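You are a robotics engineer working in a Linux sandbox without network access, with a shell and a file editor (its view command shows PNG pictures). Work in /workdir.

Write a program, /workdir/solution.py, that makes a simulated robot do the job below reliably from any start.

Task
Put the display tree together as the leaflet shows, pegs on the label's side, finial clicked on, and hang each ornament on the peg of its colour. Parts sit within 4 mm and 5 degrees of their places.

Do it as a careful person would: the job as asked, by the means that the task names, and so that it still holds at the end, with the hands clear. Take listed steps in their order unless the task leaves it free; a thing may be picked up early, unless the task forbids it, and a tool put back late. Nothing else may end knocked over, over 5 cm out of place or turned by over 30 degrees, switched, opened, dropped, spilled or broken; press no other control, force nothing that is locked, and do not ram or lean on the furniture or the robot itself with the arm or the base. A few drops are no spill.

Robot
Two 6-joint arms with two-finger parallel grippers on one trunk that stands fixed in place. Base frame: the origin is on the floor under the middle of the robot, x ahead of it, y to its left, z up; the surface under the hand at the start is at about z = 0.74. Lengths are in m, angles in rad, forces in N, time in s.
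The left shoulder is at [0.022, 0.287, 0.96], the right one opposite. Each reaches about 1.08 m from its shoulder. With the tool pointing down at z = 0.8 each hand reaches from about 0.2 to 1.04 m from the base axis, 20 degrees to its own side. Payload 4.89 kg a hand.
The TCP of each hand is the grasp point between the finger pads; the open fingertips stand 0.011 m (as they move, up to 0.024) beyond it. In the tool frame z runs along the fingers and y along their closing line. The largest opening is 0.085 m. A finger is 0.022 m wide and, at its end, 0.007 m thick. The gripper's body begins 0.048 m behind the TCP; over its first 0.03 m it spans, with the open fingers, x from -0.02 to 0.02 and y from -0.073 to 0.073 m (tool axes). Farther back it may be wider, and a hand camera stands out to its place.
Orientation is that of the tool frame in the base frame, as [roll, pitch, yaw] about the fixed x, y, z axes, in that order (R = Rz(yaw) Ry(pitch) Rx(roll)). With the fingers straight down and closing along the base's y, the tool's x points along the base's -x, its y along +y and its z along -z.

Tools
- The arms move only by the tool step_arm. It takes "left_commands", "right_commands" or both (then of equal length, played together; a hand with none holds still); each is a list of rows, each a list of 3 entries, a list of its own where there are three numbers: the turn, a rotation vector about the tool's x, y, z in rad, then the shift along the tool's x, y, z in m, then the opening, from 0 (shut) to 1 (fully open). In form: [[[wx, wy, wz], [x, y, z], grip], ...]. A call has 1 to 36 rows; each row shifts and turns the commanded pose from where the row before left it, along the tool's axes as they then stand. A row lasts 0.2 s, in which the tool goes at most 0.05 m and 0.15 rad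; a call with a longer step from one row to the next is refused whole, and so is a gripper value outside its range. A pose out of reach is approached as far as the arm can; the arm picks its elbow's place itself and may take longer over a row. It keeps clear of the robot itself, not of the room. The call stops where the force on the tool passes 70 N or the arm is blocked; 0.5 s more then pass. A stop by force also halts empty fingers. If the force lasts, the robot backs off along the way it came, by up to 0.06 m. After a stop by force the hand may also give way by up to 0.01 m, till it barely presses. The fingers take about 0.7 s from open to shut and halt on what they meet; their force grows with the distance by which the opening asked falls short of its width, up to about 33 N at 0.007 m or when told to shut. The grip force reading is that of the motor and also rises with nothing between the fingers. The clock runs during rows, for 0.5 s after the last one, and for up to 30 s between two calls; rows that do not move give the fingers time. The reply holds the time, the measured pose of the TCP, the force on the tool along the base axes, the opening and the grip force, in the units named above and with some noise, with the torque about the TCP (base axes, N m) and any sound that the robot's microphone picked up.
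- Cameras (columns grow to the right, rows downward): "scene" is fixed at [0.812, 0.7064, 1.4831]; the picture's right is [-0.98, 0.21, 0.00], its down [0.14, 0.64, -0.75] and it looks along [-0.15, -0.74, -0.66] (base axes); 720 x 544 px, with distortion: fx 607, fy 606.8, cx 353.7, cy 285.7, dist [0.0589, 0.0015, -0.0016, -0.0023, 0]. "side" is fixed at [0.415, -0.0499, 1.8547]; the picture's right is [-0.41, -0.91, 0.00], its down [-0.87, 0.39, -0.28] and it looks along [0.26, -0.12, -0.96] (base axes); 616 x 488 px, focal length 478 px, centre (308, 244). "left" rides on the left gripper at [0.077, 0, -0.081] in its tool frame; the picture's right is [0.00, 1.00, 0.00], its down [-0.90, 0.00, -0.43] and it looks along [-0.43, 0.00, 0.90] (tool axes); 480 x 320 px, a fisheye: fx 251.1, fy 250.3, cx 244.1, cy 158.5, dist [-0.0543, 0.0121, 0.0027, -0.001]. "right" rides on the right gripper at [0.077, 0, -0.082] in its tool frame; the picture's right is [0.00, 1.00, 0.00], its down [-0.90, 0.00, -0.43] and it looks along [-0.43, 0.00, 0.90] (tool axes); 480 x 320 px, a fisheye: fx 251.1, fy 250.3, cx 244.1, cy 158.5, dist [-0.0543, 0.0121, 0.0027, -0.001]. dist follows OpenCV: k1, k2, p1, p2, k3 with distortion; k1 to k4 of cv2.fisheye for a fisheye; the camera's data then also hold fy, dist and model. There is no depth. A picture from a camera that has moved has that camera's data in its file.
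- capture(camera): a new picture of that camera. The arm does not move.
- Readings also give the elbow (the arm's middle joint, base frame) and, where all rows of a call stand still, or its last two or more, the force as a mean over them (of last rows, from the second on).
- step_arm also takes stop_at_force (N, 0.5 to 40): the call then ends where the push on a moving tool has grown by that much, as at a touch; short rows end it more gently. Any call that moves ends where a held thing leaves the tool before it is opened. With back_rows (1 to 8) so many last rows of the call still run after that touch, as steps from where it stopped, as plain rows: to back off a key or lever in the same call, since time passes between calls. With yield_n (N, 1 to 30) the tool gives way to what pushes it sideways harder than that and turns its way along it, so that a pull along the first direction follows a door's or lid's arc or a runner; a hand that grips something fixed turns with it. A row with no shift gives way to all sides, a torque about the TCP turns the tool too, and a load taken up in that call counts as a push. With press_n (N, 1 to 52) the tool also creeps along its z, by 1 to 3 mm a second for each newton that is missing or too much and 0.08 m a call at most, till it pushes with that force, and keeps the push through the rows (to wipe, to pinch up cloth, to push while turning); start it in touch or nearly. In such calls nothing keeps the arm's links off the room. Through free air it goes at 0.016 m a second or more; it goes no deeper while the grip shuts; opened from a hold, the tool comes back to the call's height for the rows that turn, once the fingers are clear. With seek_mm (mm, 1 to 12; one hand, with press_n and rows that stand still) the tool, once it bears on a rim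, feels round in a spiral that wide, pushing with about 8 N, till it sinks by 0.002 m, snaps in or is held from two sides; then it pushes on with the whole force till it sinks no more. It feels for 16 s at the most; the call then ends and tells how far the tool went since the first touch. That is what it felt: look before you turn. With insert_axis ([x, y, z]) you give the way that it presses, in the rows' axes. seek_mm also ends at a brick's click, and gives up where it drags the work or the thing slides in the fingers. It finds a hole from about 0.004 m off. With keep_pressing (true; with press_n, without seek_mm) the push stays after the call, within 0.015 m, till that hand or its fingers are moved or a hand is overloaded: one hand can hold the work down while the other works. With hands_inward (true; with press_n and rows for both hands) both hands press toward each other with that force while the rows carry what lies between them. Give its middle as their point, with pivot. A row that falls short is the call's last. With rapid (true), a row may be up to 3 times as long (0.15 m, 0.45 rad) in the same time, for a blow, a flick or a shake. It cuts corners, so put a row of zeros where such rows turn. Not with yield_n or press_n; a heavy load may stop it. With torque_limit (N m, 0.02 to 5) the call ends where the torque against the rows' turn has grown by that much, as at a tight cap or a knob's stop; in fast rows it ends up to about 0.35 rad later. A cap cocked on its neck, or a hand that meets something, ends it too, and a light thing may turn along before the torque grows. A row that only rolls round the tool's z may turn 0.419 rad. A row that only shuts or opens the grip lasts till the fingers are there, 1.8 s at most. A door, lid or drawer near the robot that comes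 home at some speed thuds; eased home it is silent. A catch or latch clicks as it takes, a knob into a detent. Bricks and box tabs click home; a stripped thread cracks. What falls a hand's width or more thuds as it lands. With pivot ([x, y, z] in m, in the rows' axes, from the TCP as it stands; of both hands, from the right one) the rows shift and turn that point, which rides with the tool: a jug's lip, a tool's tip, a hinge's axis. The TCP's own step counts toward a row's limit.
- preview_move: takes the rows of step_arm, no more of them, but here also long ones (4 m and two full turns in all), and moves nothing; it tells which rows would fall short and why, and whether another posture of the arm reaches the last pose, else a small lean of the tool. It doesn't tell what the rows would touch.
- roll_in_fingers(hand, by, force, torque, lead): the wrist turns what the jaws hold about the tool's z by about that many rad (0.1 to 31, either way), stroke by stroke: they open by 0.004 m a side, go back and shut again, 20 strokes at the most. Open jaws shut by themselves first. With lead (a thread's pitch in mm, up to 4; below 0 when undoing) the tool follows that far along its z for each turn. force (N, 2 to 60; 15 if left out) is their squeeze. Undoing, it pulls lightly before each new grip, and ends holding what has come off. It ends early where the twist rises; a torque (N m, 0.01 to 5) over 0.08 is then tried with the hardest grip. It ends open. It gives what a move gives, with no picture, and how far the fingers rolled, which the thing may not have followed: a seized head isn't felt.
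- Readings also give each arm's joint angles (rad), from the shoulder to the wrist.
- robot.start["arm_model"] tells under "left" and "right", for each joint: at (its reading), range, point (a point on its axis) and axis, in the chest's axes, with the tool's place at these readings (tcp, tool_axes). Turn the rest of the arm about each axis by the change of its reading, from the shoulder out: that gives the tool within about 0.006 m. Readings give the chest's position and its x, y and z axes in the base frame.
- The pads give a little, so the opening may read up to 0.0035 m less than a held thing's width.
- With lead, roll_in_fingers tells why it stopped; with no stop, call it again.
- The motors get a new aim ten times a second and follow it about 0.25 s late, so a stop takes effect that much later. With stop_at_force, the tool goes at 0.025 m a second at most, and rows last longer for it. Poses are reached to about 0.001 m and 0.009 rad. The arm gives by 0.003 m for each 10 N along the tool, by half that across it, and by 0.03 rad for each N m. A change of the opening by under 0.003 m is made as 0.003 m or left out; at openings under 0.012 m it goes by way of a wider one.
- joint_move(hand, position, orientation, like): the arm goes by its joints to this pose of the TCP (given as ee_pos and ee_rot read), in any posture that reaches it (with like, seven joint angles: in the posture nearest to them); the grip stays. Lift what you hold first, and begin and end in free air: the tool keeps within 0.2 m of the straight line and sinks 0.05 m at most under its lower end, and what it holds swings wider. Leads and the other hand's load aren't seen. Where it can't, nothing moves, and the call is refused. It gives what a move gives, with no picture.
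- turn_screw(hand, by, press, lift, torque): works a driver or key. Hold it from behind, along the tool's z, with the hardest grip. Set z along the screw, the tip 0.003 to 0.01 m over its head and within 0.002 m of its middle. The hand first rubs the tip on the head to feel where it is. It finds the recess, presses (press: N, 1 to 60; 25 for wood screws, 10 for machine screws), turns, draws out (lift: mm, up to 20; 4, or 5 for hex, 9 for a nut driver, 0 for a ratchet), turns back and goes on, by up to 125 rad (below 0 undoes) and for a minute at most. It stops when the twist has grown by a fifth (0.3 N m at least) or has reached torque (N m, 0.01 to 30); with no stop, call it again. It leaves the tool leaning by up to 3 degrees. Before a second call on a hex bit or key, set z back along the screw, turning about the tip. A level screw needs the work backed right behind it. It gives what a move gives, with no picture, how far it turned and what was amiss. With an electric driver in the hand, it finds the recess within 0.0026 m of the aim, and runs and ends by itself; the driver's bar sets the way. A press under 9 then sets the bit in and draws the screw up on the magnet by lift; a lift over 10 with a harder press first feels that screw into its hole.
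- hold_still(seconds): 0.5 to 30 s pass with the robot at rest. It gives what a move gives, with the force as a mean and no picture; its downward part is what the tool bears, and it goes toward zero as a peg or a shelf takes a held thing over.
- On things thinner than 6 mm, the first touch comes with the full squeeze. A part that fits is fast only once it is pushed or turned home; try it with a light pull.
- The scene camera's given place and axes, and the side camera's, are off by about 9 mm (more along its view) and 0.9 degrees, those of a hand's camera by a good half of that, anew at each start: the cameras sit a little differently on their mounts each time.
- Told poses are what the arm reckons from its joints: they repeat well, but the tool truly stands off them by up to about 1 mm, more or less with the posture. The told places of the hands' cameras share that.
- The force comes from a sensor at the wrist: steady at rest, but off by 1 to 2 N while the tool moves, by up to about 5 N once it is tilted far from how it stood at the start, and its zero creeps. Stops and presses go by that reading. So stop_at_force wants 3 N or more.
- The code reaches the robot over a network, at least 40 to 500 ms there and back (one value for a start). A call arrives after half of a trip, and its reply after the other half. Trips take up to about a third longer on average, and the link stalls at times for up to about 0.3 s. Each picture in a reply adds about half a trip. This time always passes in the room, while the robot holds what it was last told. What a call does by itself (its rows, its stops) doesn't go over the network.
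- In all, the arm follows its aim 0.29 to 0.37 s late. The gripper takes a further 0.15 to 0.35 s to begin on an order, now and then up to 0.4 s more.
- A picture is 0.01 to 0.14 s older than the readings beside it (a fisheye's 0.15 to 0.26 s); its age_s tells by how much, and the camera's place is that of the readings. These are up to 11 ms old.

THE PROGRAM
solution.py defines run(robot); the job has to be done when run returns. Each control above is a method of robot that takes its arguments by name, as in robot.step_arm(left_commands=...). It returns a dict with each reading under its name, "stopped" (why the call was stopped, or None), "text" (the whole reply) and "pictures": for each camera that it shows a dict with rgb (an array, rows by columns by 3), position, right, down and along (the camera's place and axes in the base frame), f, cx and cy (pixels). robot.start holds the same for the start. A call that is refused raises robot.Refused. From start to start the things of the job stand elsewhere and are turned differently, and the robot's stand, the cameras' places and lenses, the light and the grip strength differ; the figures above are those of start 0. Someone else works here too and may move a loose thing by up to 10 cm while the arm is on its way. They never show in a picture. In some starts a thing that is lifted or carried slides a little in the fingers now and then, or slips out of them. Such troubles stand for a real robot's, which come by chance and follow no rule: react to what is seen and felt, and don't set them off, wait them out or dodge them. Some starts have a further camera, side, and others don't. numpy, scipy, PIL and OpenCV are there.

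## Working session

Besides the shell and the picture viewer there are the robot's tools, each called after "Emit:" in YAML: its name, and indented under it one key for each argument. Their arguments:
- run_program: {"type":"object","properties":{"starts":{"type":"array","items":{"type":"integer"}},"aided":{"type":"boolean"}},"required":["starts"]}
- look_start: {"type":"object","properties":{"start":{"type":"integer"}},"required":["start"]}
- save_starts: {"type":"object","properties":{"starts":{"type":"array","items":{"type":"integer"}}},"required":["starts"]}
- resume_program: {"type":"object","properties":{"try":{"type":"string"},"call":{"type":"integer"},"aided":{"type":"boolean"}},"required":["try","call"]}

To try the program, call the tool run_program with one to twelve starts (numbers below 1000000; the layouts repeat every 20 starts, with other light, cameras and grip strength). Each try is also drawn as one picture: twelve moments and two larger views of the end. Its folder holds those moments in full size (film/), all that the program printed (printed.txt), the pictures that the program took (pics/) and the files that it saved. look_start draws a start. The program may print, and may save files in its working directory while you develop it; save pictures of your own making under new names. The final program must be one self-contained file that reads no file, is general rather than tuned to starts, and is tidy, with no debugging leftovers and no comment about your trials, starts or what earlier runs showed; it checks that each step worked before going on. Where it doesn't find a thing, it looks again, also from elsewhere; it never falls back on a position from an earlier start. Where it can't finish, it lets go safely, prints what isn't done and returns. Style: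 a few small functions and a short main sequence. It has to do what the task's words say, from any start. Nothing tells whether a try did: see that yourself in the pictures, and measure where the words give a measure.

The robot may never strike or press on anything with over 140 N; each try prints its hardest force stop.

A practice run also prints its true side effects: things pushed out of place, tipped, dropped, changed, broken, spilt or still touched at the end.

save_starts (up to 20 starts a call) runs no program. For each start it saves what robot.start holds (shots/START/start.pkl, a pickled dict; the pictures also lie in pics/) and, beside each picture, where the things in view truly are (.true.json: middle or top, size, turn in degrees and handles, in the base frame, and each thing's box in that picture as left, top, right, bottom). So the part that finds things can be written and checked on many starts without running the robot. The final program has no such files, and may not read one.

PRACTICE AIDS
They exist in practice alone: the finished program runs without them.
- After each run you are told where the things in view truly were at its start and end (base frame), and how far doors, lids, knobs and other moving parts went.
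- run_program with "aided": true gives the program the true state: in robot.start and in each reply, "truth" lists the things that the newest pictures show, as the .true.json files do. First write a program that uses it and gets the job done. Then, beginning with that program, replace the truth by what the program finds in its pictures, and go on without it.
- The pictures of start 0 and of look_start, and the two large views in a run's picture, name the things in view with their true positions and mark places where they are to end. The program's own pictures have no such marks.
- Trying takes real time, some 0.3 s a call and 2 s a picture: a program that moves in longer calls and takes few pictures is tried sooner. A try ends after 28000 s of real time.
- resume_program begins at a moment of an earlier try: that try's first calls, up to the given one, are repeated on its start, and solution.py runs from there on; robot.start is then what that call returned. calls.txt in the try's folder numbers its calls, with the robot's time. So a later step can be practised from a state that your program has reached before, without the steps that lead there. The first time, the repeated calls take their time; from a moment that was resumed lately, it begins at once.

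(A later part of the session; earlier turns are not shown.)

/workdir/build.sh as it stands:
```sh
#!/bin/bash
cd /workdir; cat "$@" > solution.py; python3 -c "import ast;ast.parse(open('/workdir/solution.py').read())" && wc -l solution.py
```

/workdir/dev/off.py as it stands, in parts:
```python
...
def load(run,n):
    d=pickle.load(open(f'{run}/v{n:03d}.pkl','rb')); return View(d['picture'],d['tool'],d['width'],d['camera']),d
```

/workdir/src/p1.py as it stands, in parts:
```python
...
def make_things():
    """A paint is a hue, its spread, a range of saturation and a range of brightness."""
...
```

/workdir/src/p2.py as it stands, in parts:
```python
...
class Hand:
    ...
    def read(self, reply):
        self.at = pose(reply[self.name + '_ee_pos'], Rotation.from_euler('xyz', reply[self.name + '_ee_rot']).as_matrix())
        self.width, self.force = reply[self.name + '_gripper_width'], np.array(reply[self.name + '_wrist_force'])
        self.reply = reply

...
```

```bash
cd /workdir; cat src/p3.py
```

```text
# ---------------------------------------------------------------- finding

HIGH = 1.05
LOOKOUTS = dict(left=[(0.58, 0.22), (0.76, 0.18), (0.84, -0.04), (0.60, -0.04)], right=[(0.74, -0.32), (0.55, -0.32)])
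LEAST_SCORE = {'foot': 0.17, 'mast': 0.1, 'long arm': 0.2, 'short arm': 0.2, 'finial': 0.4,
               'leaflet': 0.1, 'stick tray': 0.08, 'ornament tray': 0.08}


def overhead(hand, x, y):
    """Takes the hand to where its camera looks down on a place."""
    x, y = max(x, 0.45), max(y, hand.fence + 0.01)
    poses = [hand_at((x - 0.007 * tilt, y, HIGH), 0, tilt) for tilt in range(0, 41, 5)]
    hand.fly(next((T for T in poses if hand.reaches(T)), poses[-1]), HIGH)


def park(hand):
    home = hand_at((0.42, 0.34 * hand.side, HIGH + 0.03))
    if not near(hand.at, home, 0.02, 5):
        hand.fly(home, HIGH)


def colour_at(view, T):
    """The colour of the ornament at T."""
    rim = sample(view.rgb, view.pixels(carry(T, circle(0 * X, 21.5, 48)[:, :3] * MM))[None])
    hue, saturation, _ = cv2.cvtColor(rim, cv2.COLOR_RGB2HSV)[0].T
    hue = np.degrees(np.angle(saturation ** 2 @ np.exp(1j * np.radians(hue))))
    return min(HUES, key=lambda name: abs(wrap(HUES[name] - hue)))


def sight(views, thing, place, span):
    """Looks for a lying thing within span of a place and keeps its pose. Returns whether it was there."""
    flat = shift(*place[:2], TABLE + thing.rest)
    (T, score), view = max(((spot(view, thing, flat, span, thing.turns, 2.5 * MM), view) for view in views), key=lambda s: s[0][1])
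    if score < LEAST_SCORE.get(thing.name, 0.3):
        return False
    T = fit([view], thing, T, (3, 3, 2, 0.5, 0.5, 4))[0]
    if thing.name in HUES and colour_at(view, T) != thing.name:
        return False
    thing.pose = T
    return True


def find(hand, thing):
    """Looks down on the thing's last place, and failing that all over the table. Returns the picture."""
    places = [(*place, 0.2) for name in sorted(LOOKOUTS, key=lambda name: name != hand.name) for place in LOOKOUTS[name]]
    for x, y, span in places if thing.pose is None else [(*thing.pose[:2, 3], 0.15)] + places:
        overhead(hand, x, y)
        view = hand.look()
        if sight([view], thing, (x, y), span):
            return view
    raise Missed('the %s is not to be seen' % thing.name)


def survey(hand, things):
    """Learns where the hand's camera sits and where the things on its side of the table lie."""
    shots = []
    for place in LOOKOUTS[hand.name]:
        overhead(hand, *place)
        shots.append((hand.picture(), hand.at))
    hand.camera = find_camera([picture for picture, _ in shots], hand.at)
    views = [View(*shot, hand.width, hand.camera) for shot in shots]
    names = ['stick tray', 'foot', 'mast', *PEGS, 'finial'] if hand.side > 0 else ['ornament tray', 'leaflet', *HUES]
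    for name in names:
        x, y = np.mean(LOOKOUTS[hand.name], 0) + (0.33 if name == 'leaflet' else 0.05, -0.03)
        if not sight(views, things[name], (x, y), 0.17 if name == 'leaflet' else 0.28):
            find(hand, things[name])
    if hand.side < 0:
        hand.fence = things['ornament tray'].pose[1, 3] - 0.07


def look_at(hand, point, distance, bearing, tilt):
    T = hand_at((0, 0, 0), bearing, tilt)
    hand.fly(pose(point - carry(T @ hand.camera, distance * Z)) @ T, HIGH)
    return hand.look()


def label_shows(view, T):
    """Whether the long side toward T's -y is brighter in its middle than at its ends."""
    middle, ends = (np.median(sample(view.rgb, view.pixels(carry(T, slab(*box, 2) * MM))[None]))
                    for box in (((-45, -60, -20), (45, -60, -10)), ((62, -60, -20), (72, -60, -10))))
    return middle > 1.35 * ends


def find_foot(hand, things):
    """Finds the foot, with its label toward its -y; what is on the tree goes with it."""
    foot, before = things['foot'], things['foot'].pose
    find(hand, foot)
    if abs(wrap(heading(foot.pose) + 125)) > 90:
        foot.pose = foot.pose @ turn(Z, 180)
    view = look_at(hand, carry(foot.pose, -0.03 * Y), 0.3, np.clip(wrap(heading(foot.pose) + 90), -90, 30), 15)
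    foot.pose, quality = refit(view, foot, foot.pose, (3, 3, 1, 0.5, 0.5, 2))
    need(quality > 0.4, 'the foot is no longer there')
    if not label_shows(view, foot.pose):
        foot.pose = foot.pose @ turn(Z, 180)
    for thing in things.values():
        if thing.mounted:
            thing.pose = foot.pose @ inv(before) @ thing.pose


# ---------------------------------------------------------------- taking and letting go

def best_grasp(hand, things, thing, grasps):
    """Of the grasps, given with their drawbacks, the one that is within reach and has most room."""
    points = obstacles(things, thing)
    points = points[norm(points - thing.pose[:3, 3], axis=1) < 0.45]
    options = [(min(room(points, shift(z=z) @ thing.pose @ G, thing.width + 0.016) for z in (0, 0.05, 0.12)), drawback, G)
               for G, drawback in grasps if hand.reaches(thing.pose @ G)]
    need(options, 'the %s is out of reach' % thing.name)
    return max(options, key=lambda option: min(option[0], 8 * MM) - option[1] * MM)[2]


def take(hand, things, thing, grasps):
    view = find(hand, thing)
    for other in things.values():
        if other.name in (*HUES, 'finial') and other is not thing and not other.mounted and near(other.pose, thing.pose, 0.2, 999):
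            sight([view], other, other.pose[:2, 3], 0.12)
    grasp = best_grasp(hand, things, thing, grasps)
    hand.grip = (thing.width + 0.018) / OPEN
    hand.fly(shift(z=0.06) @ thing.pose @ grasp, HIGH)
    for height, doubt in ((0.015, (4, 4, 4, 3, 3, 4)), (0, (2, 2, 2, 2, 2, 2))):
        T, quality = refit(hand.look(), thing, thing.pose, doubt)
        need(quality > 0.35, 'the %s is no longer there' % thing.name)
        thing.pose = T
        hand.touch(shift(z=height) @ T @ grasp)
    need(near(hand.at, T @ grasp, 4 * MM, 3), 'something is in the way of the %s' % thing.name)
    hand.fingers(0)
    need(abs(hand.width - thing.width) < 3.5 * MM, 'the fingers missed the %s' % thing.name)
    hand.held, hand.hold = thing, inv(hand.at) @ T
    hand.go(shift(z=0.04) @ hand.aim)


def check_hold(hand):
    """Sees how the held thing now sits in the fingers. Returns the picture."""
    need(abs(hand.width - hand.held.width) < 3.5 * MM, 'the %s has slipped' % hand.held.name)
    view = hand.look()
    T, quality = refit(view, hand.held, hand.at @ hand.hold, (3, 3, 3, 3, 3, 3))
    need(quality > 0.25, 'the %s has moved in the fingers' % hand.held.name)
    hand.hold = inv(hand.at) @ T
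    return view


def let_go(hand, back=0.06):
    hand.held.pose = hand.at @ hand.hold
    hand.fingers(hand.held.width + 0.016)
    hand.held = None
    hand.move(hand.aim @ shift(z=-back))


def lay_down(hand, T):
    hand.fly(shift(z=0.015) @ T @ inv(hand.hold), 1)
    hand.touch(shift(z=-0.006) @ T @ inv(hand.hold), 4, 2 * MM)
    let_go(hand)


def recover(hand):
    """After a miss: puts what the hand still holds back where it lay, or notes where it fell, and rises."""
    if hand.held and hand.width > hand.held.width - 6 * MM:
        lay_down(hand, hand.held.pose)
    elif hand.held:
        hand.held.pose, hand.held = at_height(hand.at @ hand.hold, TABLE + hand.held.rest), None
    hand.fingers(max(hand.width, 0.045))
    hand.move(hand.aim @ shift(z=-0.03), shift(z=0.03) @ hand.aim @ shift(z=-0.03))


def seat(hand, T, force):
    """Lowers the held thing to T; where it catches on the way, lifts it a little and tries beside."""
    for k in range(12):
        aside = turn(Z, 137.5 * k)[:3, 0] * 1.2 * MM * np.sqrt(k)
        height = (hand.at @ hand.hold - T)[2, 3]
        hand.settle(pose(aside + (height + 4 * MM * (k > 0)) * Z) @ T @ inv(hand.hold))
        hand.touch(pose(aside - 8 * MM * Z) @ T @ inv(hand.hold), force, 2 * MM)
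        need(hand.width > hand.held.width - 3.5 * MM, 'the %s has slipped' % hand.held.name)
        if (hand.at @ hand.hold - T)[2, 3] < 4 * MM:
            return
    raise Missed('the %s does not go home' % hand.held.name)


# ---------------------------------------------------------------- the foot's way

def work_place(things):
    """Where both hands can work on the tree: beside the stick tray, short of the leaflet, label to the right."""
    leaflet = carry(things['leaflet'].pose, [0.21 * X, -0.21 * X])[:, 0].min()
    return shift(min(leaflet - 0.2, 0.77), things['stick tray'].pose[1, 3] - 0.25, TABLE + 0.03)


def foot_route(things):
    """The foot's poses on its roomiest way to the work place, in steps of 1 cm or 10 degrees."""
    foot, goal, cell = things['foot'].pose, work_place(things), 2 * MM
    points = obstacles(things, things['foot'], things['mast'])
    free = np.ones((700, 700), bool)
    free[tuple(np.clip((points[points[:, 2] < TABLE + 0.04, :2].T + [[0], [0.7]]) / cell, 0, 699).astype(int))] = False
    grid = np.mgrid[-36:17, -24:21, :36]
    places, headings = foot[:2, 3] @ [1, 1j] + 0.01 * (grid[0] + 1j * grid[1]), heading(foot) + 10 * grid[2]
    rim = places[..., None] + np.exp(1j * np.radians(headings))[..., None] * (frame(85, 60, 0, 10)[:, :2] @ [MM, 1j * MM])
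    gaps = distance_transform_edt(free)[(rim.real / cell).astype(int), ((rim.imag + 0.7) / cell).astype(int)].min(-1) * cell
    nodes, edges = np.arange(gaps.size).reshape(gaps.shape), []
    for step in [(1, 0, 0), (0, 1, 0), (1, 1, 0), (1, -1, 0), (0, 0, 1)]:
        ends = np.roll(nodes, step, (0, 1, 2))
        gap = np.minimum(gaps, gaps.flat[ends]) - WOBBLE * step[2]
        cost = norm(np.multiply(step, (1, 1, 4))) * (1 + 30 * np.exp(-gap / 0.005) + 100 * np.maximum(places.real - 0.9, 0))
        edges.append(np.array([cost, nodes, ends])[:, np.abs(places - places.flat[ends]) < 0.02])
    cost, a, b = np.hstack(edges)
    costs, before = dijkstra(coo_matrix((cost, (a.astype(int), b.astype(int)))), False, nodes[36, 24, 0], True)
    way = [np.argmin(costs + (800 * np.abs(places - goal[:2, 3] @ [1, 1j]) + 5 * np.abs(wrap(headings))).ravel())]
    while before[way[0]] >= 0:
        way.insert(0, before[way[0]])
    return [shift(places.flat[k].real, places.flat[k].imag, goal[2, 3]) @ turn(Z, headings.flat[k]) for k in way]


def mast_side(hand, route):
    """The mast's pose in the foot with which the hand can follow the route farthest, and that part of the route."""
    def stretch(socket):
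        tools = [T @ socket @ MAST_GRASP for T in route]
        fine = [hand.reaches(T) and -118 < np.degrees(np.arctan2(T[1, 2], T[0, 2])) < 45 for T in tools]
        return socket, route[:(fine + [False]).index(False)]
    socket, part = max((stretch(turn(Z, 90 * k) @ UPRIGHT) for k in range(4)), key=lambda option: len(option[1]))
    need(part, 'the foot is out of reach')
    return socket, part


def wobbled(route):
    """The route with small circles in its turns: the foot turns lightly only while it slides."""
    path, phase = [], 0
    for a, b in zip(route, route[1:]):
        angle = wrap(heading(b) - heading(a))
        if abs(angle) < 1:
            path.append(b)
        for s in np.arange(1, 10) / 9 if abs(angle) >= 1 else ():
            phase += 30
            path.append(pose(WOBBLE * turn(Z, phase)[:3, 0]) @ a @ turn(Z, angle * s))
    return path + route[-1:]


# ---------------------------------------------------------------- the steps

WOBBLE = 0.01
UPRIGHT = shift(z=-0.022) @ turn(Y, -90)
ARM_TOPS = {'long arm': 0.121, 'short arm': 0.211}
MAST_GRASP = hand_at((0.062, 0, 0.017), 180, 45, 180)
ARM_GRASP = hand_at((-0.027, 0, 0.0105), 0, 45, 180)
FINIAL_GRASPS = [(hand_at((0, 0, 0), bearing, 45, 180) @ shift(z=-0.016), abs(wrap(bearing + 90)) / 60) for bearing in range(-180, 180, 15)]


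def ornament_grasps():
    """By the rim, with the fingertips just clear of what it lies on; at best leaning a little toward the ring."""
    for side, aside, lean in itertools.product((0, 180), range(-40, 41, 10), (12, 0, 22, -12, -22)):
        low = np.sign(lean) * 0.005
        G = hand_at((0, 0, -0.007 + 0.006 * np.sin(np.radians(abs(lean)))), 180 + aside, lean) @ shift(low, 0, -fingertip(0.048))
        yield G @ turn(Z, 180 - side), side / 40 + abs(aside) / 30 + abs(lean - 12) / 12


def clear_finial(hand, things, finial):
    """Lays the finial in the stick tray if it stands where the foot has to go."""
    tray = things['stick tray'].pose
    if np.all(np.abs(carry(inv(tray), finial.pose[:3, 3])[:2]) < (0.165, 0.12)):
        return
    take(hand, things, finial, FINIAL_GRASPS)
    points, places = obstacles(things, finial), carry(tray, slab((110, -90, 13), (135, 90, 13)) * MM)
    place = max(places, key=lambda place: norm((points - place)[:, :2], axis=1).min())
    lay_down(hand, pose(place, (FINIAL_GRASPS[6][0] @ hand.hold)[:3, :3]))
    find(hand, finial)


def stand_mast(hand, things, mast):
    foot = things['foot']
    find_foot(hand, things)
    socket = mast_side(hand, [foot.pose])[0]
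    take(hand, things, mast, [(MAST_GRASP, 0)])
    hand.fly(shift(z=0.04) @ foot.pose @ socket @ inv(hand.hold), 0.97)
    T, quality = refit(check_hold(hand), foot, foot.pose, (3, 3, 1, 0.5, 0.5, 2))
    need(quality > 0.4, 'the foot is no longer there')
    foot.pose = T
    hand.move(shift(z=0.028) @ T @ socket @ inv(hand.hold))
    seat(hand, T @ socket, 10)
    let_go(hand, 0.08)
    mast.mounted = True


def move_foot(hand, things, foot):
    """Slides and turns the foot to the work place, by the mast."""
    mast = things['mast']
    for _ in range(6):
        find_foot(hand, things)
        route = foot_route(things)
        if all(near(foot.pose, T, 0.025, 15) for T in route) and abs(heading(foot.pose)) < 9:
            return
        socket, route = mast_side(hand, route)
        hand.grip = 0.05 / OPEN
        hand.fly(foot.pose @ socket @ MAST_GRASP @ shift(z=-0.08), HIGH)
        need(refit(hand.look(), foot, foot.pose, (2, 2, 1, 0.5, 0.5, 2))[1] > 0.4, 'the foot is no longer there')
        need(hand.touch(foot.pose @ socket @ MAST_GRASP), 'something is in the way of the mast')
        hand.fingers(0)
        need(abs(hand.width - mast.width) < 3.5 * MM, 'the fingers missed the mast')
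        hold = inv(foot.pose) @ shift(z=2 * MM) @ hand.at
        hand.move(*[T @ hold for T in [foot.pose] + wobbled(route)], step=8 * MM)
        hand.settle(shift(z=-2 * MM) @ hand.aim)
        foot.pose = at_height(hand.at @ inv(hold), foot.pose[2, 3])
        mast.pose = foot.pose @ socket
        hand.fingers(0.05)
        hand.move(hand.aim @ shift(z=-0.08))
    raise Missed('the foot does not get to its place')


def on_mast(hand, things, height):
    """Sees from two sides how the mast stands. Returns the pose of a part at that height on it, turned like the foot."""
    foot, mast = things['foot'], things['mast']
    mast.pose = foot.pose @ UPRIGHT
    hand.grip = 1.
    views = [look_at(hand, carry(mast.pose, 0.2 * X), 0.17, bearing, 20) for bearing in (0, -90)]
    mast.pose, quality = fit(views, mast, mast.pose, (0.5, 1.5, 1.5, 1, 1, 1))
    need(quality > 0.25, 'the mast does not stand as it should')
    up = mast.pose[:3, 0]
    along = unit(np.cross(foot.pose[:3, 1], up))
    return pose(carry(mast.pose, height * X), np.column_stack([along, np.cross(up, along), up]))


def mount_arm(hand, things, arm):
    goal = on_mast(hand, things, ARM_TOPS[arm.name])
    over = at_height(goal, things['mast'].pose[2, 3] + 0.245)
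    take(hand, things, arm, [(ARM_GRASP, 0)])
    tool, lifted = over @ inv(hand.hold), at_height(hand.aim, 1.01)
    hand.go(lifted, hand.rolled(lifted[:3, 3], tool[:3, 2], hand.wrist(tool)[0]), shift(z=0.01) @ tool)
    check_hold(hand)
    hand.move(over @ inv(hand.hold))
    seat(hand, goal, 7)
    let_go(hand)
    arm.pose, quality = refit(hand.look(), arm, goal, (3, 3, 2, 2, 2, 3))
    arm.mounted = True
    need(quality > 0.35 and near(arm.pose, goal, 5 * MM, 5), 'the %s does not sit on the mast' % arm.name)


def on_peg(root, depth, pitch, drop=0.):
    """An ornament's pose with its ring at that depth on a peg and its face turned up by pitch."""
    return root @ shift(0, -depth, -drop) @ turn(X, 5.2 - pitch) @ pose(axes=np.column_stack([Z, -X, -Y])) @ pose(-RING)


def threaded(T, root):
    x, y, z = carry(inv(root) @ T, RING) / MM
    return np.hypot(x, z) < 5.5 and -27 < y < 0


def hang(hand, things, ornament):
    arm = next(things[name] for name in PEGS if ornament.name in PEGS[name])
    at_peg = peg(PEGS[arm.name][ornament.name])
    take(hand, things, ornament, ornament_grasps())
    pitch = max(5, 22 + np.degrees(np.arcsin(hand.hold[2, 0])))

    def tool(depth, drop=0.):
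        return on_peg(arm.pose @ at_peg, depth, pitch, drop) @ inv(hand.hold)

    def check_both():
        T, quality = refit(check_hold(hand), arm, arm.pose, (3, 3, 1, 1, 1, 2))
        need(quality > 0.3, 'the %s is no longer there' % arm.name)
        arm.pose = T

    stage = np.array([arm.pose[0, 3], arm.pose[1, 3] - 0.19, 0.84])
    hand.go(at_height(hand.aim, 0.84), hand.rolled(stage, hand.aim[:3, 2], hand.wrist(hand.aim)[0]),
            hand.rolled(stage, 0.3 * Y - Z, hand.wrist(tool(0.05))[0]), tool(0.05))
    for _ in range(4):
        check_both()
        hand.settle(tool(0.04))
        hand.touch(tool(0.015), 3, 2 * MM)
        check_both()
        if threaded(hand.at @ hand.hold, arm.pose @ at_peg):
            break
        hand.move(shift(y=-0.035) @ hand.aim, step=0.01)
    else:
        raise Missed('the ring does not go on its peg')
    hand.touch(tool(0.015, 3 * MM), 3, 1 * MM)
    let_go(hand, 0.045)
    view = hand.look()
    arm.pose = fit([view], arm, arm.pose, (2, 2, 1, 1, 1, 2))[0]
    T, quality = refit(view, ornament, on_peg(arm.pose @ at_peg, 0.015, 0, 3.5 * MM), (2, 2, 5, 8, 5, 4))
    ornament.mounted = quality > 0.3 and threaded(T, arm.pose @ at_peg)
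    ornament.pose = T if ornament.mounted else at_height(T, TABLE + ornament.rest)
    need(ornament.mounted, 'the %s ornament does not hang' % ornament.name)


def click_finial(hand, things, finial):
    arm = things['short arm']
    take(hand, things, finial, FINIAL_GRASPS)
    upright = pose(axes=(FINIAL_GRASPS[6][0] @ hand.hold)[:3, :3])

    def tool(height, beside=0.):
        return shift(0, beside, height) @ pose(carry(arm.pose, 0.0174 * Z)) @ upright @ inv(hand.hold)

    hand.fly(tool(0.025, 0.04), 1.02)
    T, quality = refit(check_hold(hand), arm, arm.pose, (3, 3, 1, 1, 1, 2))
    need(quality > 0.35, 'the short arm is no longer there')
    arm.pose = T
    hand.move(tool(0.02), step=0.02)
    seat(hand, tool(0.004) @ hand.hold, 4)
    hand.touch(tool(-0.008), 28, 1 * MM)
    clicked = any(sound in hand.reply['text'] for sound in ('snap', 'click'))
    hand.touch(tool(0.008), 3, 1 * MM)
    need(clicked or apart(hand.at, tool(0))[0] < 4 * MM, 'the finial does not click')
    hand.touch(tool(-0.004), 3, 1 * MM)
    let_go(hand)
    finial.mounted = True


def attempt(step, hand, other, things, *more):
    """Does a step with the other hand out of the way, afresh after each miss. Returns whether it worked."""
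    for _ in range(5):
        try:
            park(other)
            step(hand, things, *more)
            return True
        except (Missed, hand.robot.Refused) as miss:
            print('Trying again:', miss)
            try:
                recover(hand)
            except (Missed, hand.robot.Refused):
                hand.held = None
                hand.fingers(OPEN)
    return False


def run(robot):
    left, right, things = Hand(robot, 'left'), Hand(robot, 'right'), make_things()
    steps = [(survey, right), (survey, left), (clear_finial, left, 'finial'), (stand_mast, left, 'mast'), (move_foot, left, 'foot')]
    for arm, colours in PEGS.items():
        steps += [(mount_arm, left, arm)] + [(hang, right, colour) for colour in colours]
    for step, hand, *names in steps + [(click_finial, left, 'finial')]:
        if not attempt(step, hand, left if hand is right else right, things, *map(things.get, names)) and step is not hang:
            break
    park(left)
    park(right)
    missing = [name for name in ('mast', *PEGS, *HUES, 'finial') if not things[name].mounted]
    print('Not on the tree: ' + ', '.join(missing) if missing else 'The tree is done.')
```

```bash
cd /workdir; cat dev/t_plan.py; cat dev/off.py; cat dev/show.py; cat dev/tab.py | head -40
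```

```text
exec(open('/workdir/dev/off.py').read()); exec(open('/workdir/src/p2.py').read()); exec(open('/workdir/src/p3.py').read())
import json
from multiprocessing import Pool
def layout(s):
    T={}
    for f in glob.glob(f'/workdir/shots/{s}/pics/*.true.json'):
        d=json.load(open(f)); d=d if isinstance(d,list) else d.get('things',d)
        for t in d: T[t['name']]=t
    th=make_things()
    for k,t in th.items():
        try: t.pose=true_pose(T,k)
        except KeyError: print(s,'no',k)
    return th
class Rb: start={n+k:v for n in('left','right') for k,v in (('_ee_pos',[.5,0,1]),('_ee_rot',[3.14,0,3.14]),('_gripper_width',.085),('_wrist_force',[0,0,0]))}
def job(s):
    th=layout(s); L,R=Hand(Rb,'left'),Hand(Rb,'right'); R.fence=th['ornament tray'].pose[1,3]-.07; out=[]
    f=th['finial']; tray=th['stick tray'].pose
    if not np.all(np.abs(carry(inv(tray),f.pose[:3,3])[:2])<(.165,.12)):
        G=best_grasp(L,th,f,FINIAL_GRASPS); out.append('fin %.0f'%(room(obstacles(th,f),f.pose@G,.046)*1e3)); f.pose=tray@shift(.13,.08,.013)
    im=np.full((600,500,3),255,np.uint8); px=lambda p:(int((p[0]-.45)*700),int((.32-p[1])*700))
    t0=time.time()
    for i in range(6):
        route=foot_route(th); F=th['foot']
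        if all(near(F.pose,T,.025,15) for T in route) and abs(heading(F.pose))<9: break
        sock,part=mast_side(L,route); pts=obstacles(th,F,th['mast']); low=pts[pts[:,2]<.78]
        gap=min(norm(np.maximum(np.abs(carry(inv(T),low)[:,:2])-[.085,.06],0),axis=1).min() for T in wobbled(part))
        out.append('%d/%d gap %.0f hand %.0f'%(len(part),len(route),gap*1e3,min(room(pts,T@sock@MAST_GRASP,.02) for T in part)*1e3))
        for T in part: cv2.polylines(im,[np.array([px(p) for p in carry(T,np.array([[-85,-60,0],[85,-60,0],[85,60,0],[-85,60,0]])*MM)])],True,(200,160,100+50*i))
        F.pose=part[-1]
    for p in obstacles(th,th['foot']):
        if p[2]<.78: cv2.circle(im,px(p),1,(0,0,0))
    cv2.putText(im,str(s),(5,30),0,1,(0,0,255),2)
    F=th['foot'].pose; out.append('S %.3f %.3f %.0f (%.1fs)'%(F[0,3],F[1,3],heading(F),time.time()-t0))
    th['mast'].pose=F@UPRIGHT
    for a in PEGS:
        arm=th[a]; arm.pose=F@shift(z=ARM_TOPS[a]-.022)
        for T in (arm.pose@ARM_GRASP,at_height(arm.pose,1.0)@ARM_GRASP):
            if not L.reaches(T): out.append(a+' UNREACH')
        for c,x in PEGS[a].items():
            o=th[c]
            try: G=best_grasp(R,th,o,ornament_grasps())
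            except Missed: out.append(c+' NONE'); continue
            hold=inv(G); pitch=max(5,22+np.degrees(np.arcsin(hold[2,0]))); r=min(room(obstacles(th,o),shift(z=z)@o.pose@G,.064) for z in (0,.05,.12))
            H=[on_peg(arm.pose@peg(x),d,pitch)@G for d in (.015,.06)]; rh=min(room(obstacles(th,o),T,.064) for T in H)
            lean=np.degrees(np.arccos(-G[2,2])); a_=wrap(heading(G)); 
            if r<.006 or rh<.008 or abs(a_)>25 or abs(pitch-10)>5 or not all(map(R.reaches,H)): out.append('%s(r%.0f h%.0f a%.0f p%.0f%s)'%(c,r*1e3,rh*1e3,a_,pitch,'' if all(map(R.reaches,H)) else ' UNREACH'))
            o.pose=H[0]@hold
    return s,out,cv2.resize(im,None,fx=.5,fy=.5,interpolation=cv2.INTER_AREA)
if __name__=='__main__':
    R=Pool(2).map(job,range(20))
    for s,o,_ in R: print(s,'; '.join(o))
    mont([r[2] for r in R],5)
import sys,pickle,time,glob,os
exec(open('/workdir/src/p1.py').read())
def view(f,camera):
    r=pickle.load(open(f,'rb')); return View(list(r['pictures'].values())[0],r['tool'],r['width'],camera)
def fmt(T): return f"{np.round(T[:3,3]*1e3,1)} {np.round(Rotation.from_matrix(T[:3,:3]).as_euler('ZYX',degrees=True),1)}"
def true_pose(T,name):
    key={'foot':'tree foot','mast':'stepped mast','long arm':'long peg arm','short arm':'short peg arm','finial':'gold finial'}.get(name,name if 'tray' in name or name=='leaflet' else name+' ornament')
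    t=T[key]; P=shift(*t['centre'])@turn(Z,t['yaw'])
    if name=='foot': return P@shift(z=.015)
    if name=='leaflet': return P@shift(0,-.096,-.133)
    if name=='mast': return P@shift(-.1115)
    if 'arm' in name: return P@shift(0,.0155,.008)
    if name=='finial': return P@shift(z=.0017)
    if 'tray' in name: return P@shift(z=.0045)
    return P@turn(Z,90)@shift(-.0095,0,.0045)
def draw(v,items=(),scale=2):
    im=(255*v.rgb[...,::-1]**0.7).astype(np.uint8).copy()
    im=cv2.resize(im,None,fx=scale,fy=scale,interpolation=cv2.INTER_CUBIC)
    c,_=cv2.findContours(cv2.resize(v.clear,None,fx=scale,fy=scale,interpolation=cv2.INTER_NEAREST),cv2.RETR_LIST,cv2.CHAIN_APPROX_NONE); cv2.drawContours(im,c,-1,(0,0,255),1)
    for th,T in items:
        for p in (v.pixels(carry(T,th.edges(T,v.pose[:3,3])[0]))+.5)*scale-.5: cv2.circle(im,tuple(np.round(p*16).astype(int)),12,(0,255,0),-1,cv2.LINE_AA,4)
    return im
def mont(ims,cols,f='/workdir/view/a.png'):
    ims=list(ims)
    while len(ims)%cols: ims.append(ims[0]*0)
    cv2.imwrite(f,np.vstack([np.hstack(ims[i:i+cols]) for i in range(0,len(ims),cols)]))
def load(run,n):
    d=pickle.load(open(f'{run}/v{n:03d}.pkl','rb')); return View(d['picture'],d['tool'],d['width'],d['camera']),d
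exec(open('/workdir/dev/off.py').read())
run=glob.glob('/workdir/runs/'+sys.argv[1]+'*')[0]; cols,scale=int(sys.argv[2]),float(sys.argv[3]); th=make_things()
F=pickle.load(open(run+'/fits.pkl','rb')); ims=[]
for a in sys.argv[4:]:
    a,*crop=a.split(':'); bare=a.endswith('b'); n=int(a.rstrip('b')); v,d=load(run,n)
    items=[] if bare else list({f[1]:(th[f[1]],f[3]) for f in F if f[0]==n and f[1] in th}.values())
    im=draw(v,items,scale)
    if crop: x,y,w,h=[int(int(c)*scale) for c in crop[0].split(',')]; im=im[y:y+h,x:x+w].copy()
    cv2.putText(im,str(n),(4,14),0,.5,(0,255,255)); ims.append(im)
mont(ims,cols)
import json,glob
for s in range(20):
    th={}
    for f in glob.glob(f'shots/{s}/pics/*.true.json'):
        for t in json.load(open(f))['things']: th[t['name']]=t
    def g(n):
        t=th[n]; return f"{n.split()[0][:3] if 'tray' not in n else n[:3]+'T'}({t['centre'][0]:.2f},{t['centre'][1]:.2f},{t['yaw']:.0f}{',t'+str(t['tilt']) if t['tilt'] not in(0,90) else ''})"
    print(s,' '.join(g(n) for n in['tree foot','gold finial','stick tray','ornament tray','green ornament','orange ornament','pink ornament']))
    if s==0: print(set(th))
    allth=globals().setdefault('A',set()); allth|=set(th)
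print(allth)
```

```bash
cd /workdir; ./build.sh src/p1.py src/p2.py src/p3.py dev/hooks.py; ls shots/0 shots/0/pics; ls runs/011_start20 | head -40
```

```text
979 solution.py
shots/0:
pics
start.pkl

shots/0/pics:
000_left.json
000_left.png
000_left.true.json
000_right.json
000_right.png
000_right.true.json
000_scene.json
000_scene.png
000_scene.true.json
000_side.json
000_side.png
000_side.true.json
calls.txt
cl0.pkl
cl1.pkl
cl2.pkl
cl3.pkl
cl4.pkl
cr0.pkl
cr1.pkl
cr2.pkl
cr3.pkl
cr4.pkl
film
film.png
log.txt
pics
printed.txt
sl0.pkl
sl1.pkl
sl2.pkl
sl3.pkl
solution.py
sr0.pkl
sr1.pkl
truth.pkl
```

```bash
cd /workdir; python3 - <<'E'
import pickle
for s in range(20,30):
    t=pickle.load(open(f'runs/011_start{s}/truth.pkl','rb')); 
    if isinstance(t,dict): print(s,t.get('leaflet',{}).get('centre'),t.get('leaflet',{}).get('yaw'))
    else: print(type(t))
E
python3 - <<'E'
import re
p='/workdir/dev/t_plan.py'; s=open(p).read()
s=s.replace("    th=make_things()\n","    T['leaflet']=pickle.load(open(f'/workdir/runs/011_start{20+s}/truth.pkl','rb')).get('leaflet') if s<10 else None\n    if T['leaflet'] is None: T['leaflet']=dict(centre=[max(T['tree foot']['centre'][0]+.25,1.02),-.1,.873],yaw=-90)\n    th=make_things()\n",1)
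open(p,'w').write(s)
E
timeout 550 python3 dev/t_plan.py
```

```text
20 [1.079, -0.342, 0.873] -83.0
21 [1.035, -0.338, 0.873] -100.0
22 [1.056, -0.341, 0.873] -86.0
23 [1.112, -0.332, 0.873] -94.0
24 [1.139, -0.4, 0.873] -93.0
25 [1.115, -0.388, 0.873] -80.0
26 [1.137, -0.332, 0.873] -84.0
27 [0.987, -0.394, 0.873] -81.0
28 [1.057, -0.353, 0.873] -89.0
29 [0.983, -0.428, 0.873] -86.0
0 fin 34; 24/24 gap 18 hand 23; S 0.758 -0.062 1 (0.5s); green(r9 h18 a160 p11); yellow(r14 h17 a-180 p10); orange(r14 h18 a-180 p10); red(r15 h18 a-180 p10); pink(r34 h20 a-160 p11); purple(r9 h6 a-140 p5); blue(r8 h6 a140 p5)
1 34/34 gap 26 hand 39; S 0.706 -0.028 4 (0.4s); green(r11 h25 a-170 p10); yellow(r15 h17 a-180 p10); orange(r13 h18 a-180 p10); red(r15 h18 a-180 p10); pink(r36 h25 a-170 p10); purple(r9 h6 a-140 p5); blue(r8 h6 a140 p5)
2 fin 13; 8/8 gap 29 hand 71; S 0.744 -0.032 -0 (0.3s); green(r30 h29 a-180 p10); yellow(r14 h18 a-180 p10); orange(r10 h25 a150 p32); red(r15 h7 a-180 p10); pink(r9 h32 a170 p44); purple(r9 h6 a-140 p5); blue(r8 h6 a140 p5)
3 fin 15; 19/19 gap 21 hand 13; S 0.766 -0.021 1 (0.5s); green(r25 h25 a-170 p10); yellow(r14 h17 a-180 p10); orange(r23 h22 a-180 p22); red(r16 h12 a-180 p10); pink(r6 h21 a-140 p39); purple(r9 h6 a-140 p5); blue(r8 h6 a140 p5)
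4 fin 12; 23/23 gap 25 hand 25; S 0.768 -0.084 -1 (0.4s); green(r18 h29 a-180 p10); yellow(r14 h18 a-180 p10); orange(r15 h24 a-180 p34); red(r15 h7 a-180 p10); pink(r16 h14 a150 p12); purple(r9 h6 a-140 p5); blue(r8 h6 a140 p5)
5 fin 35; 12/33 gap 6 hand 38; 22/22 gap 20 hand 22; S 0.775 -0.095 3 (0.6s); green(r-3 h19 a170 p34); yellow(r14 h7 a-180 p10); orange(r35 h18 a-180 p10); red(r15 h18 a-180 p10); pink(r10 h9 a140 p13); purple(r9 h6 a-140 p5); blue(r8 h6 a140 p5)
6 fin 8; 39/63 gap 21 hand 87; 22/22 gap 30 hand 74; 4/4 gap 30 hand 74; S 0.765 -0.080 0 (0.7s); green(r5 h14 a150 p12); yellow(r14 h17 a-180 p10); orange(r14 h18 a-180 p10); red(r15 h18 a-180 p10); pink(r8 h12 a150 p5); purple(r9 h6 a-140 p5); blue(r8 h6 a140 p5)
7 fin 12; 17/17 gap 25 hand 70; S 0.657 -0.075 0 (0.4s); green(r12 h26 a-180 p10); yellow(r14 h18 a-180 p10); orange(r28 h18 a-180 p10); red(r15 h18 a-180 p10); pink(r8 h29 a-180 p10); purple(r9 h6 a-140 p5); blue(r8 h6 a140 p5)
8 4/4 gap 29 hand 74; S 0.754 -0.113 2 (0.3s); green(r30 h29 a-180 p10); yellow(r14 h18 a-180 p10); orange(r26 h14 a150 p12); red(r15 h17 a-180 p10); pink(r9 h36 a-180 p34); purple(r9 h6 a-140 p5); blue(r7 h9 a140 p13)
9 fin 16; 40/40 gap 11 hand 39; S 0.674 -0.134 0 (0.4s); green(r11 h29 a-180 p10); yellow(r14 h18 a-180 p10); orange(r14 h18 a-180 p10); red(r15 h18 a-180 p10); pink(r9 h21 a-140 p31 UNREACH); purple(r9 h6 a-140 p5); blue(r8 h6 a140 p5)
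10 fin 31; 17/17 gap 25 hand 39; S 0.773 -0.129 1 (0.4s); green(r22 h33 a-180 p22); yellow(r14 h12 a-180 p10); orange(r21 h18 a-180 p10); red(r15 h18 a-180 p10); pink(r13 h29 a-180 p10); purple(r9 h6 a-140 p5); blue(r8 h6 a140 p5)
11 5/5 gap 23 hand 62; S 0.748 -0.038 3 (0.3s); green(r10 h29 a170 p22); yellow(r14 h12 a-180 p10); orange(r19 h18 a-180 p10); red(r15 h18 a-180 p10); pink(r5 h6 a-140 p5); purple(r9 h6 a-140 p5); blue(r8 h6 a140 p5)
12 fin 12; 15/26 gap 28 hand 39; 12/12 gap 24 hand 24; S 0.723 -0.047 -1 (0.6s); green(r11 h18 a160 p11); yellow(r14 h17 a-180 p10); orange(r46 h18 a-180 p10); red(r15 h18 a-180 p10); pink(r11 h33 a-180 p22); purple(r9 h6 a-140 p5); blue(r7 h9 a140 p13)
13 fin 9; 7/7 gap 28 hand 64; S 0.773 -0.084 2 (0.5s); green(r8 h14 a-150 p12); yellow(r14 h17 a-180 p10); orange(r10 h14 a-150 p12); red(r15 h17 a-180 p10); pink(r14 h14 a-150 p12); purple(r9 h6 a-140 p5); blue(r8 h6 a140 p5)
14 fin 8; 21/36 gap 20 hand 31; 16/16 gap 21 hand 12; S 0.725 -0.024 -2 (0.7s); green(r8 h-1 a-140 p39); yellow(r14 h6 a-180 p10); orange(r16 h25 a170 p34); red(r15 h7 a-180 p10); pink(r-0 h9 a140 p13); purple(r9 h6 a-140 p5); blue(r8 h6 a140 p5)
15 fin 2; 18/18 gap 24 hand 33; S 0.774 -0.030 0 (0.3s); green(r17 h29 a-180 p10); yellow(r14 h18 a-180 p10); orange(r12 h13 a160 p11); red(r15 h17 a-180 p10); pink(r8 h21 a170 p5); purple(r9 h6 a-140 p5); blue(r8 h6 a140 p5)
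16 21/21 gap 24 hand 42; S 0.766 -0.028 0 (0.4s); green(r11 h20 a-160 p11); yellow(r14 h17 a-180 p10); orange(r44 h18 a-180 p10); red(r15 h18 a-180 p10); pink(r8 h12 a-150 p5); purple(r9 h6 a-140 p5); blue(r9 h6 a140 p5)
17 18/18 gap 27 hand 30; S 0.725 -0.028 2 (0.5s); green(r48 h29 a-180 p10); yellow(r14 h18 a-180 p10); orange(r13 h18 a-180 p10); red(r15 h18 a-180 p10); pink(r15 h36 a-180 p34); purple(r9 h6 a-140 p5); blue(r8 h6 a140 p5)
18 22/22 gap 21 hand 35; S 0.775 -0.080 0 (0.5s); green(r9 h29 a-180 p10); yellow(r14 h18 a-180 p10); orange(r16 h18 a-160 p11); red(r15 h17 a-180 p10); pink(r34 h20 a-160 p11); purple(r10 h6 a-140 p5); blue(r7 h6 a140 p5)
19 fin 44; 27/27 gap 18 hand 28; S 0.773 -0.074 3 (0.5s); green(r12 h29 a-180 p10); yellow(r14 h18 a-180 p10); orange(r8 h13 a160 p11); red(r15 h17 a-180 p10); pink(r14 h35 a-180 p44); purple(r9 h6 a-140 p5); blue(r8 h6 a140 p5)/workdir/dev/t_plan.py:47: RuntimeWarning: invalid value encountered in arccos
  lean=np.degrees(np.arccos(-G[2,2])); a_=wrap(heading(G));
```

View /workdir/view/a.png

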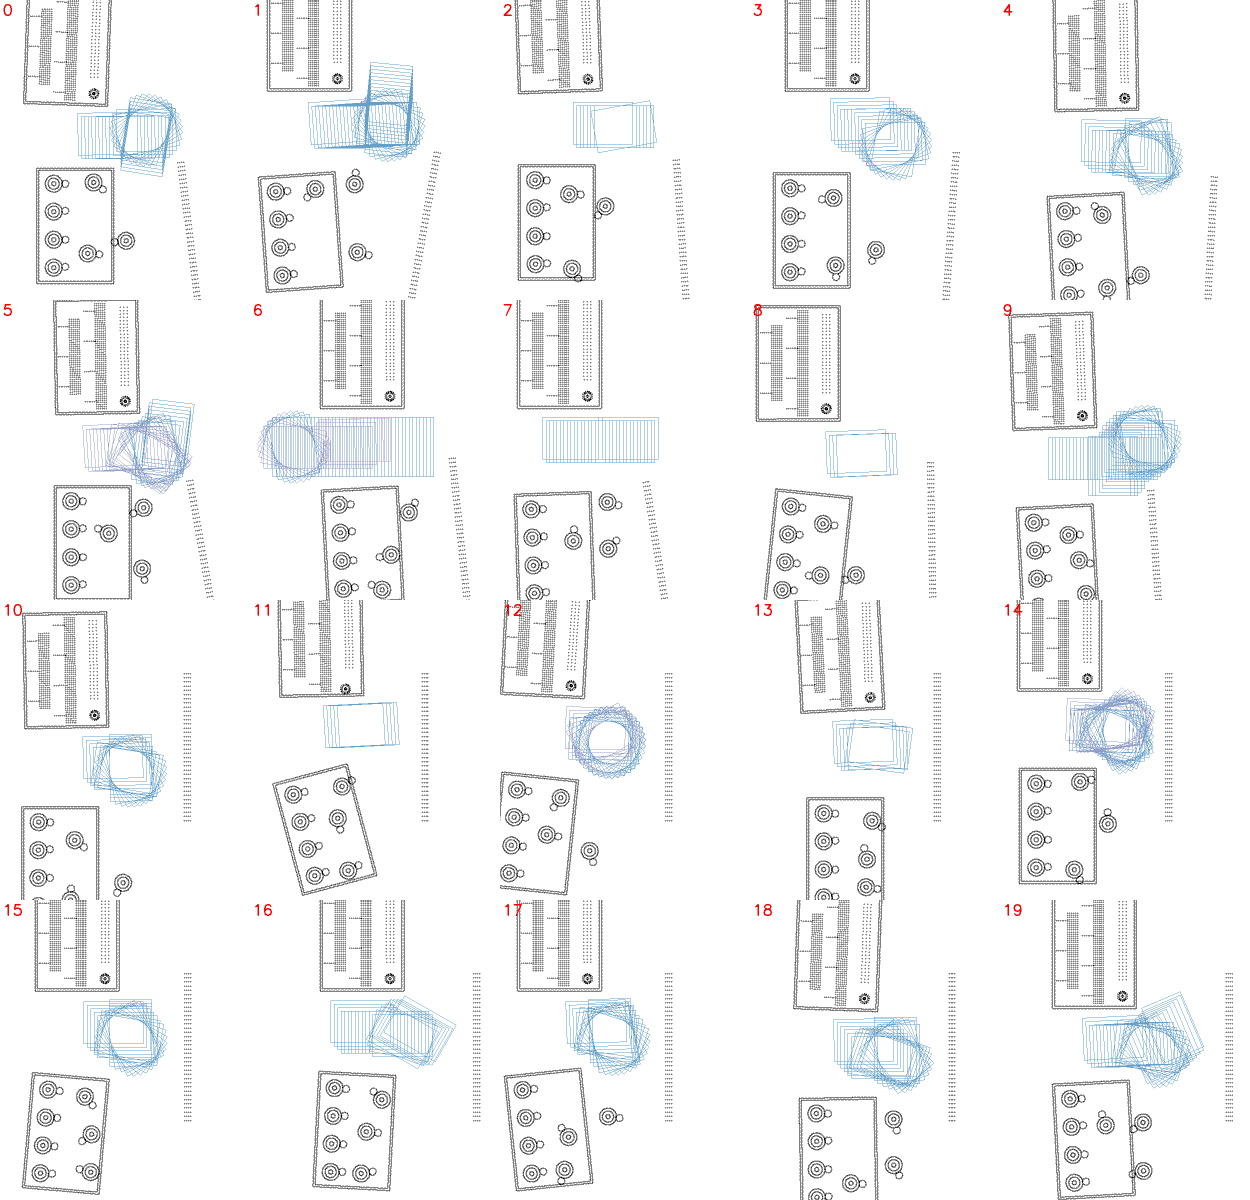

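View /workdir/start0/pics/000_scene.png

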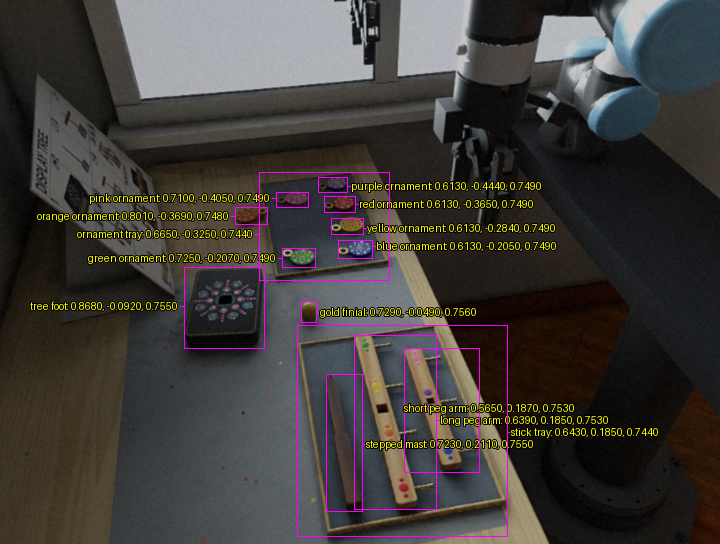

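Emit:
run_program:
  starts: [21,22]
  aided: true

```text
start 21: the program ran to its end; ended at 164 s after 73 calls; force stops 0; side effects: none; picture: runs/016_start21/film.png
truly, at the start (base frame, m): tree foot middle [0.846, 0.052, 0.755], turned -96.0 degrees; stepped mast middle [0.7, 0.253, 0.755], turned -90.0 degrees; red ornament middle [0.546, -0.387, 0.749], turned -86.0 degrees; orange ornament middle [0.749, -0.198, 0.744], turned -5.0 degrees; yellow ornament middle [0.539, -0.307, 0.749], turned -82.0 degrees; green ornament middle [0.63, -0.227, 0.749], turned 136.0 degrees; long peg arm middle [0.617, 0.225, 0.753], turned -90.0 degrees; blue ornament middle [0.533, -0.228, 0.749], turned -87.0 degrees; purple ornament middle [0.552, -0.466, 0.749], turned -82.0 degrees; pink ornament middle [0.766, -0.403, 0.744], turned -105.0 degrees; short peg arm middle [0.543, 0.225, 0.753], turned -90.0 degrees; gold finial middle [0.7, 0.095, 0.761], turned 90.0 degrees; ornament tray middle [0.595, -0.343, 0.744], turned -86.0 degrees; stick tray middle [0.62, 0.225, 0.744], turned -90.0 degrees; leaflet middle [1.035, -0.338, 0.873], turned -100.0 degrees; yellow fabric paint middle [0.61, 0.45, 0.779], turned -60.0 degrees
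truly, at the end (base frame, m): tree foot middle [0.846, 0.052, 0.755], turned -96.0 degrees; stepped mast middle [0.697, 0.254, 0.755], turned -90.0 degrees; red ornament middle [0.546, -0.387, 0.749], turned -86.0 degrees; orange ornament middle [0.749, -0.198, 0.744], turned -5.0 degrees; yellow ornament middle [0.539, -0.307, 0.749], turned -82.0 degrees; green ornament middle [0.63, -0.227, 0.749], turned 136.0 degrees; long peg arm middle [0.617, 0.225, 0.753], turned -90.0 degrees; blue ornament middle [0.533, -0.228, 0.749], turned -87.0 degrees; purple ornament middle [0.552, -0.466, 0.749], turned -82.0 degrees; pink ornament middle [0.766, -0.403, 0.744], turned -105.0 degrees; short peg arm middle [0.543, 0.225, 0.753], turned -90.0 degrees; gold finial middle [0.7, 0.095, 0.761], turned 90.0 degrees; yellow fabric paint middle [0.61, 0.45, 0.779], turned -60.0 degrees; ornament tray middle [0.595, -0.343, 0.744], turned -86.0 degrees; fabric paint caddy middle [0.525, 0.52, 0.753], turned -90.0 degrees; pink fabric paint middle [0.61, 0.515, 0.779], turned -75.0 degrees
Trying again: the mast is no longer there
Trying again: the mast is no longer there
Trying again: the mast is no longer there
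Trying again: the fingers missed the mast
Trying again: the mast is no longer there
Not on the tree: mast, long arm, short arm, green, yellow, orange, red, pink, purple, blue, finial

start 22: the program ran to its end; ended at 253 s after 100 calls; force stops 0; side effects: none; picture: runs/016_start22/film.png
truly, at the start (base frame, m): tree foot middle [0.804, -0.042, 0.755], turned 10.0 degrees; stepped mast middle [0.696, 0.252, 0.755], turned -88.0 degrees; red ornament middle [0.56, -0.355, 0.749], turned -90.0 degrees; orange ornament middle [0.745, -0.277, 0.748], turned 141.0 degrees; yellow ornament middle [0.56, -0.274, 0.749], turned -86.0 degrees; green ornament middle [0.657, -0.235, 0.749], turned -92.0 degrees; long peg arm middle [0.614, 0.221, 0.753], turned -88.0 degrees; blue ornament middle [0.56, -0.195, 0.749], turned -91.0 degrees; purple ornament middle [0.561, -0.434, 0.749], turned -86.0 degrees; pink ornament middle [0.661, -0.456, 0.75], turned -147.0 degrees; short peg arm middle [0.54, 0.219, 0.753], turned -88.0 degrees; gold finial middle [0.66, -0.111, 0.756], turned -98.0 degrees; stick tray middle [0.617, 0.221, 0.744], turned -88.0 degrees; ornament tray middle [0.612, -0.315, 0.744], turned -90.0 degrees; yellow fabric paint middle [0.61, 0.45, 0.779], turned -60.0 degrees; pink fabric paint middle [0.61, 0.515, 0.779], turned -75.0 degrees
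truly, at the end (base frame, m): tree foot middle [0.804, -0.042, 0.755], turned 10.0 degrees; stepped mast middle [0.691, 0.253, 0.755], turned -91.0 degrees; red ornament middle [0.56, -0.355, 0.749], turned -90.0 degrees; orange ornament middle [0.745, -0.277, 0.748], turned 141.0 degrees; yellow ornament middle [0.56, -0.274, 0.749], turned -86.0 degrees; green ornament middle [0.657, -0.235, 0.749], turned -92.0 degrees; long peg arm middle [0.614, 0.221, 0.753], turned -88.0 degrees; blue ornament middle [0.56, -0.195, 0.749], turned -91.0 degrees; purple ornament middle [0.561, -0.434, 0.749], turned -86.0 degrees; pink ornament middle [0.661, -0.456, 0.75], turned -147.0 degrees; short peg arm middle [0.54, 0.219, 0.753], turned -88.0 degrees; gold finial middle [0.692, 0.102, 0.761], turned -98.0 degrees; yellow fabric paint middle [0.61, 0.45, 0.779], turned -60.0 degrees; fabric paint caddy middle [0.525, 0.52, 0.753], turned -90.0 degrees; ornament tray middle [0.612, -0.315, 0.744], turned -90.0 degrees; pink fabric paint middle [0.61, 0.515, 0.779], turned -75.0 degrees
Trying again: the fingers missed the mast
Trying again: the fingers missed the mast
Trying again: the fingers missed the mast
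Trying again: the fingers missed the mast
Trying again: the fingers missed the mast
Not on the tree: mast, long arm, short arm, green, yellow, orange, red, pink, purple, blue, finial
```

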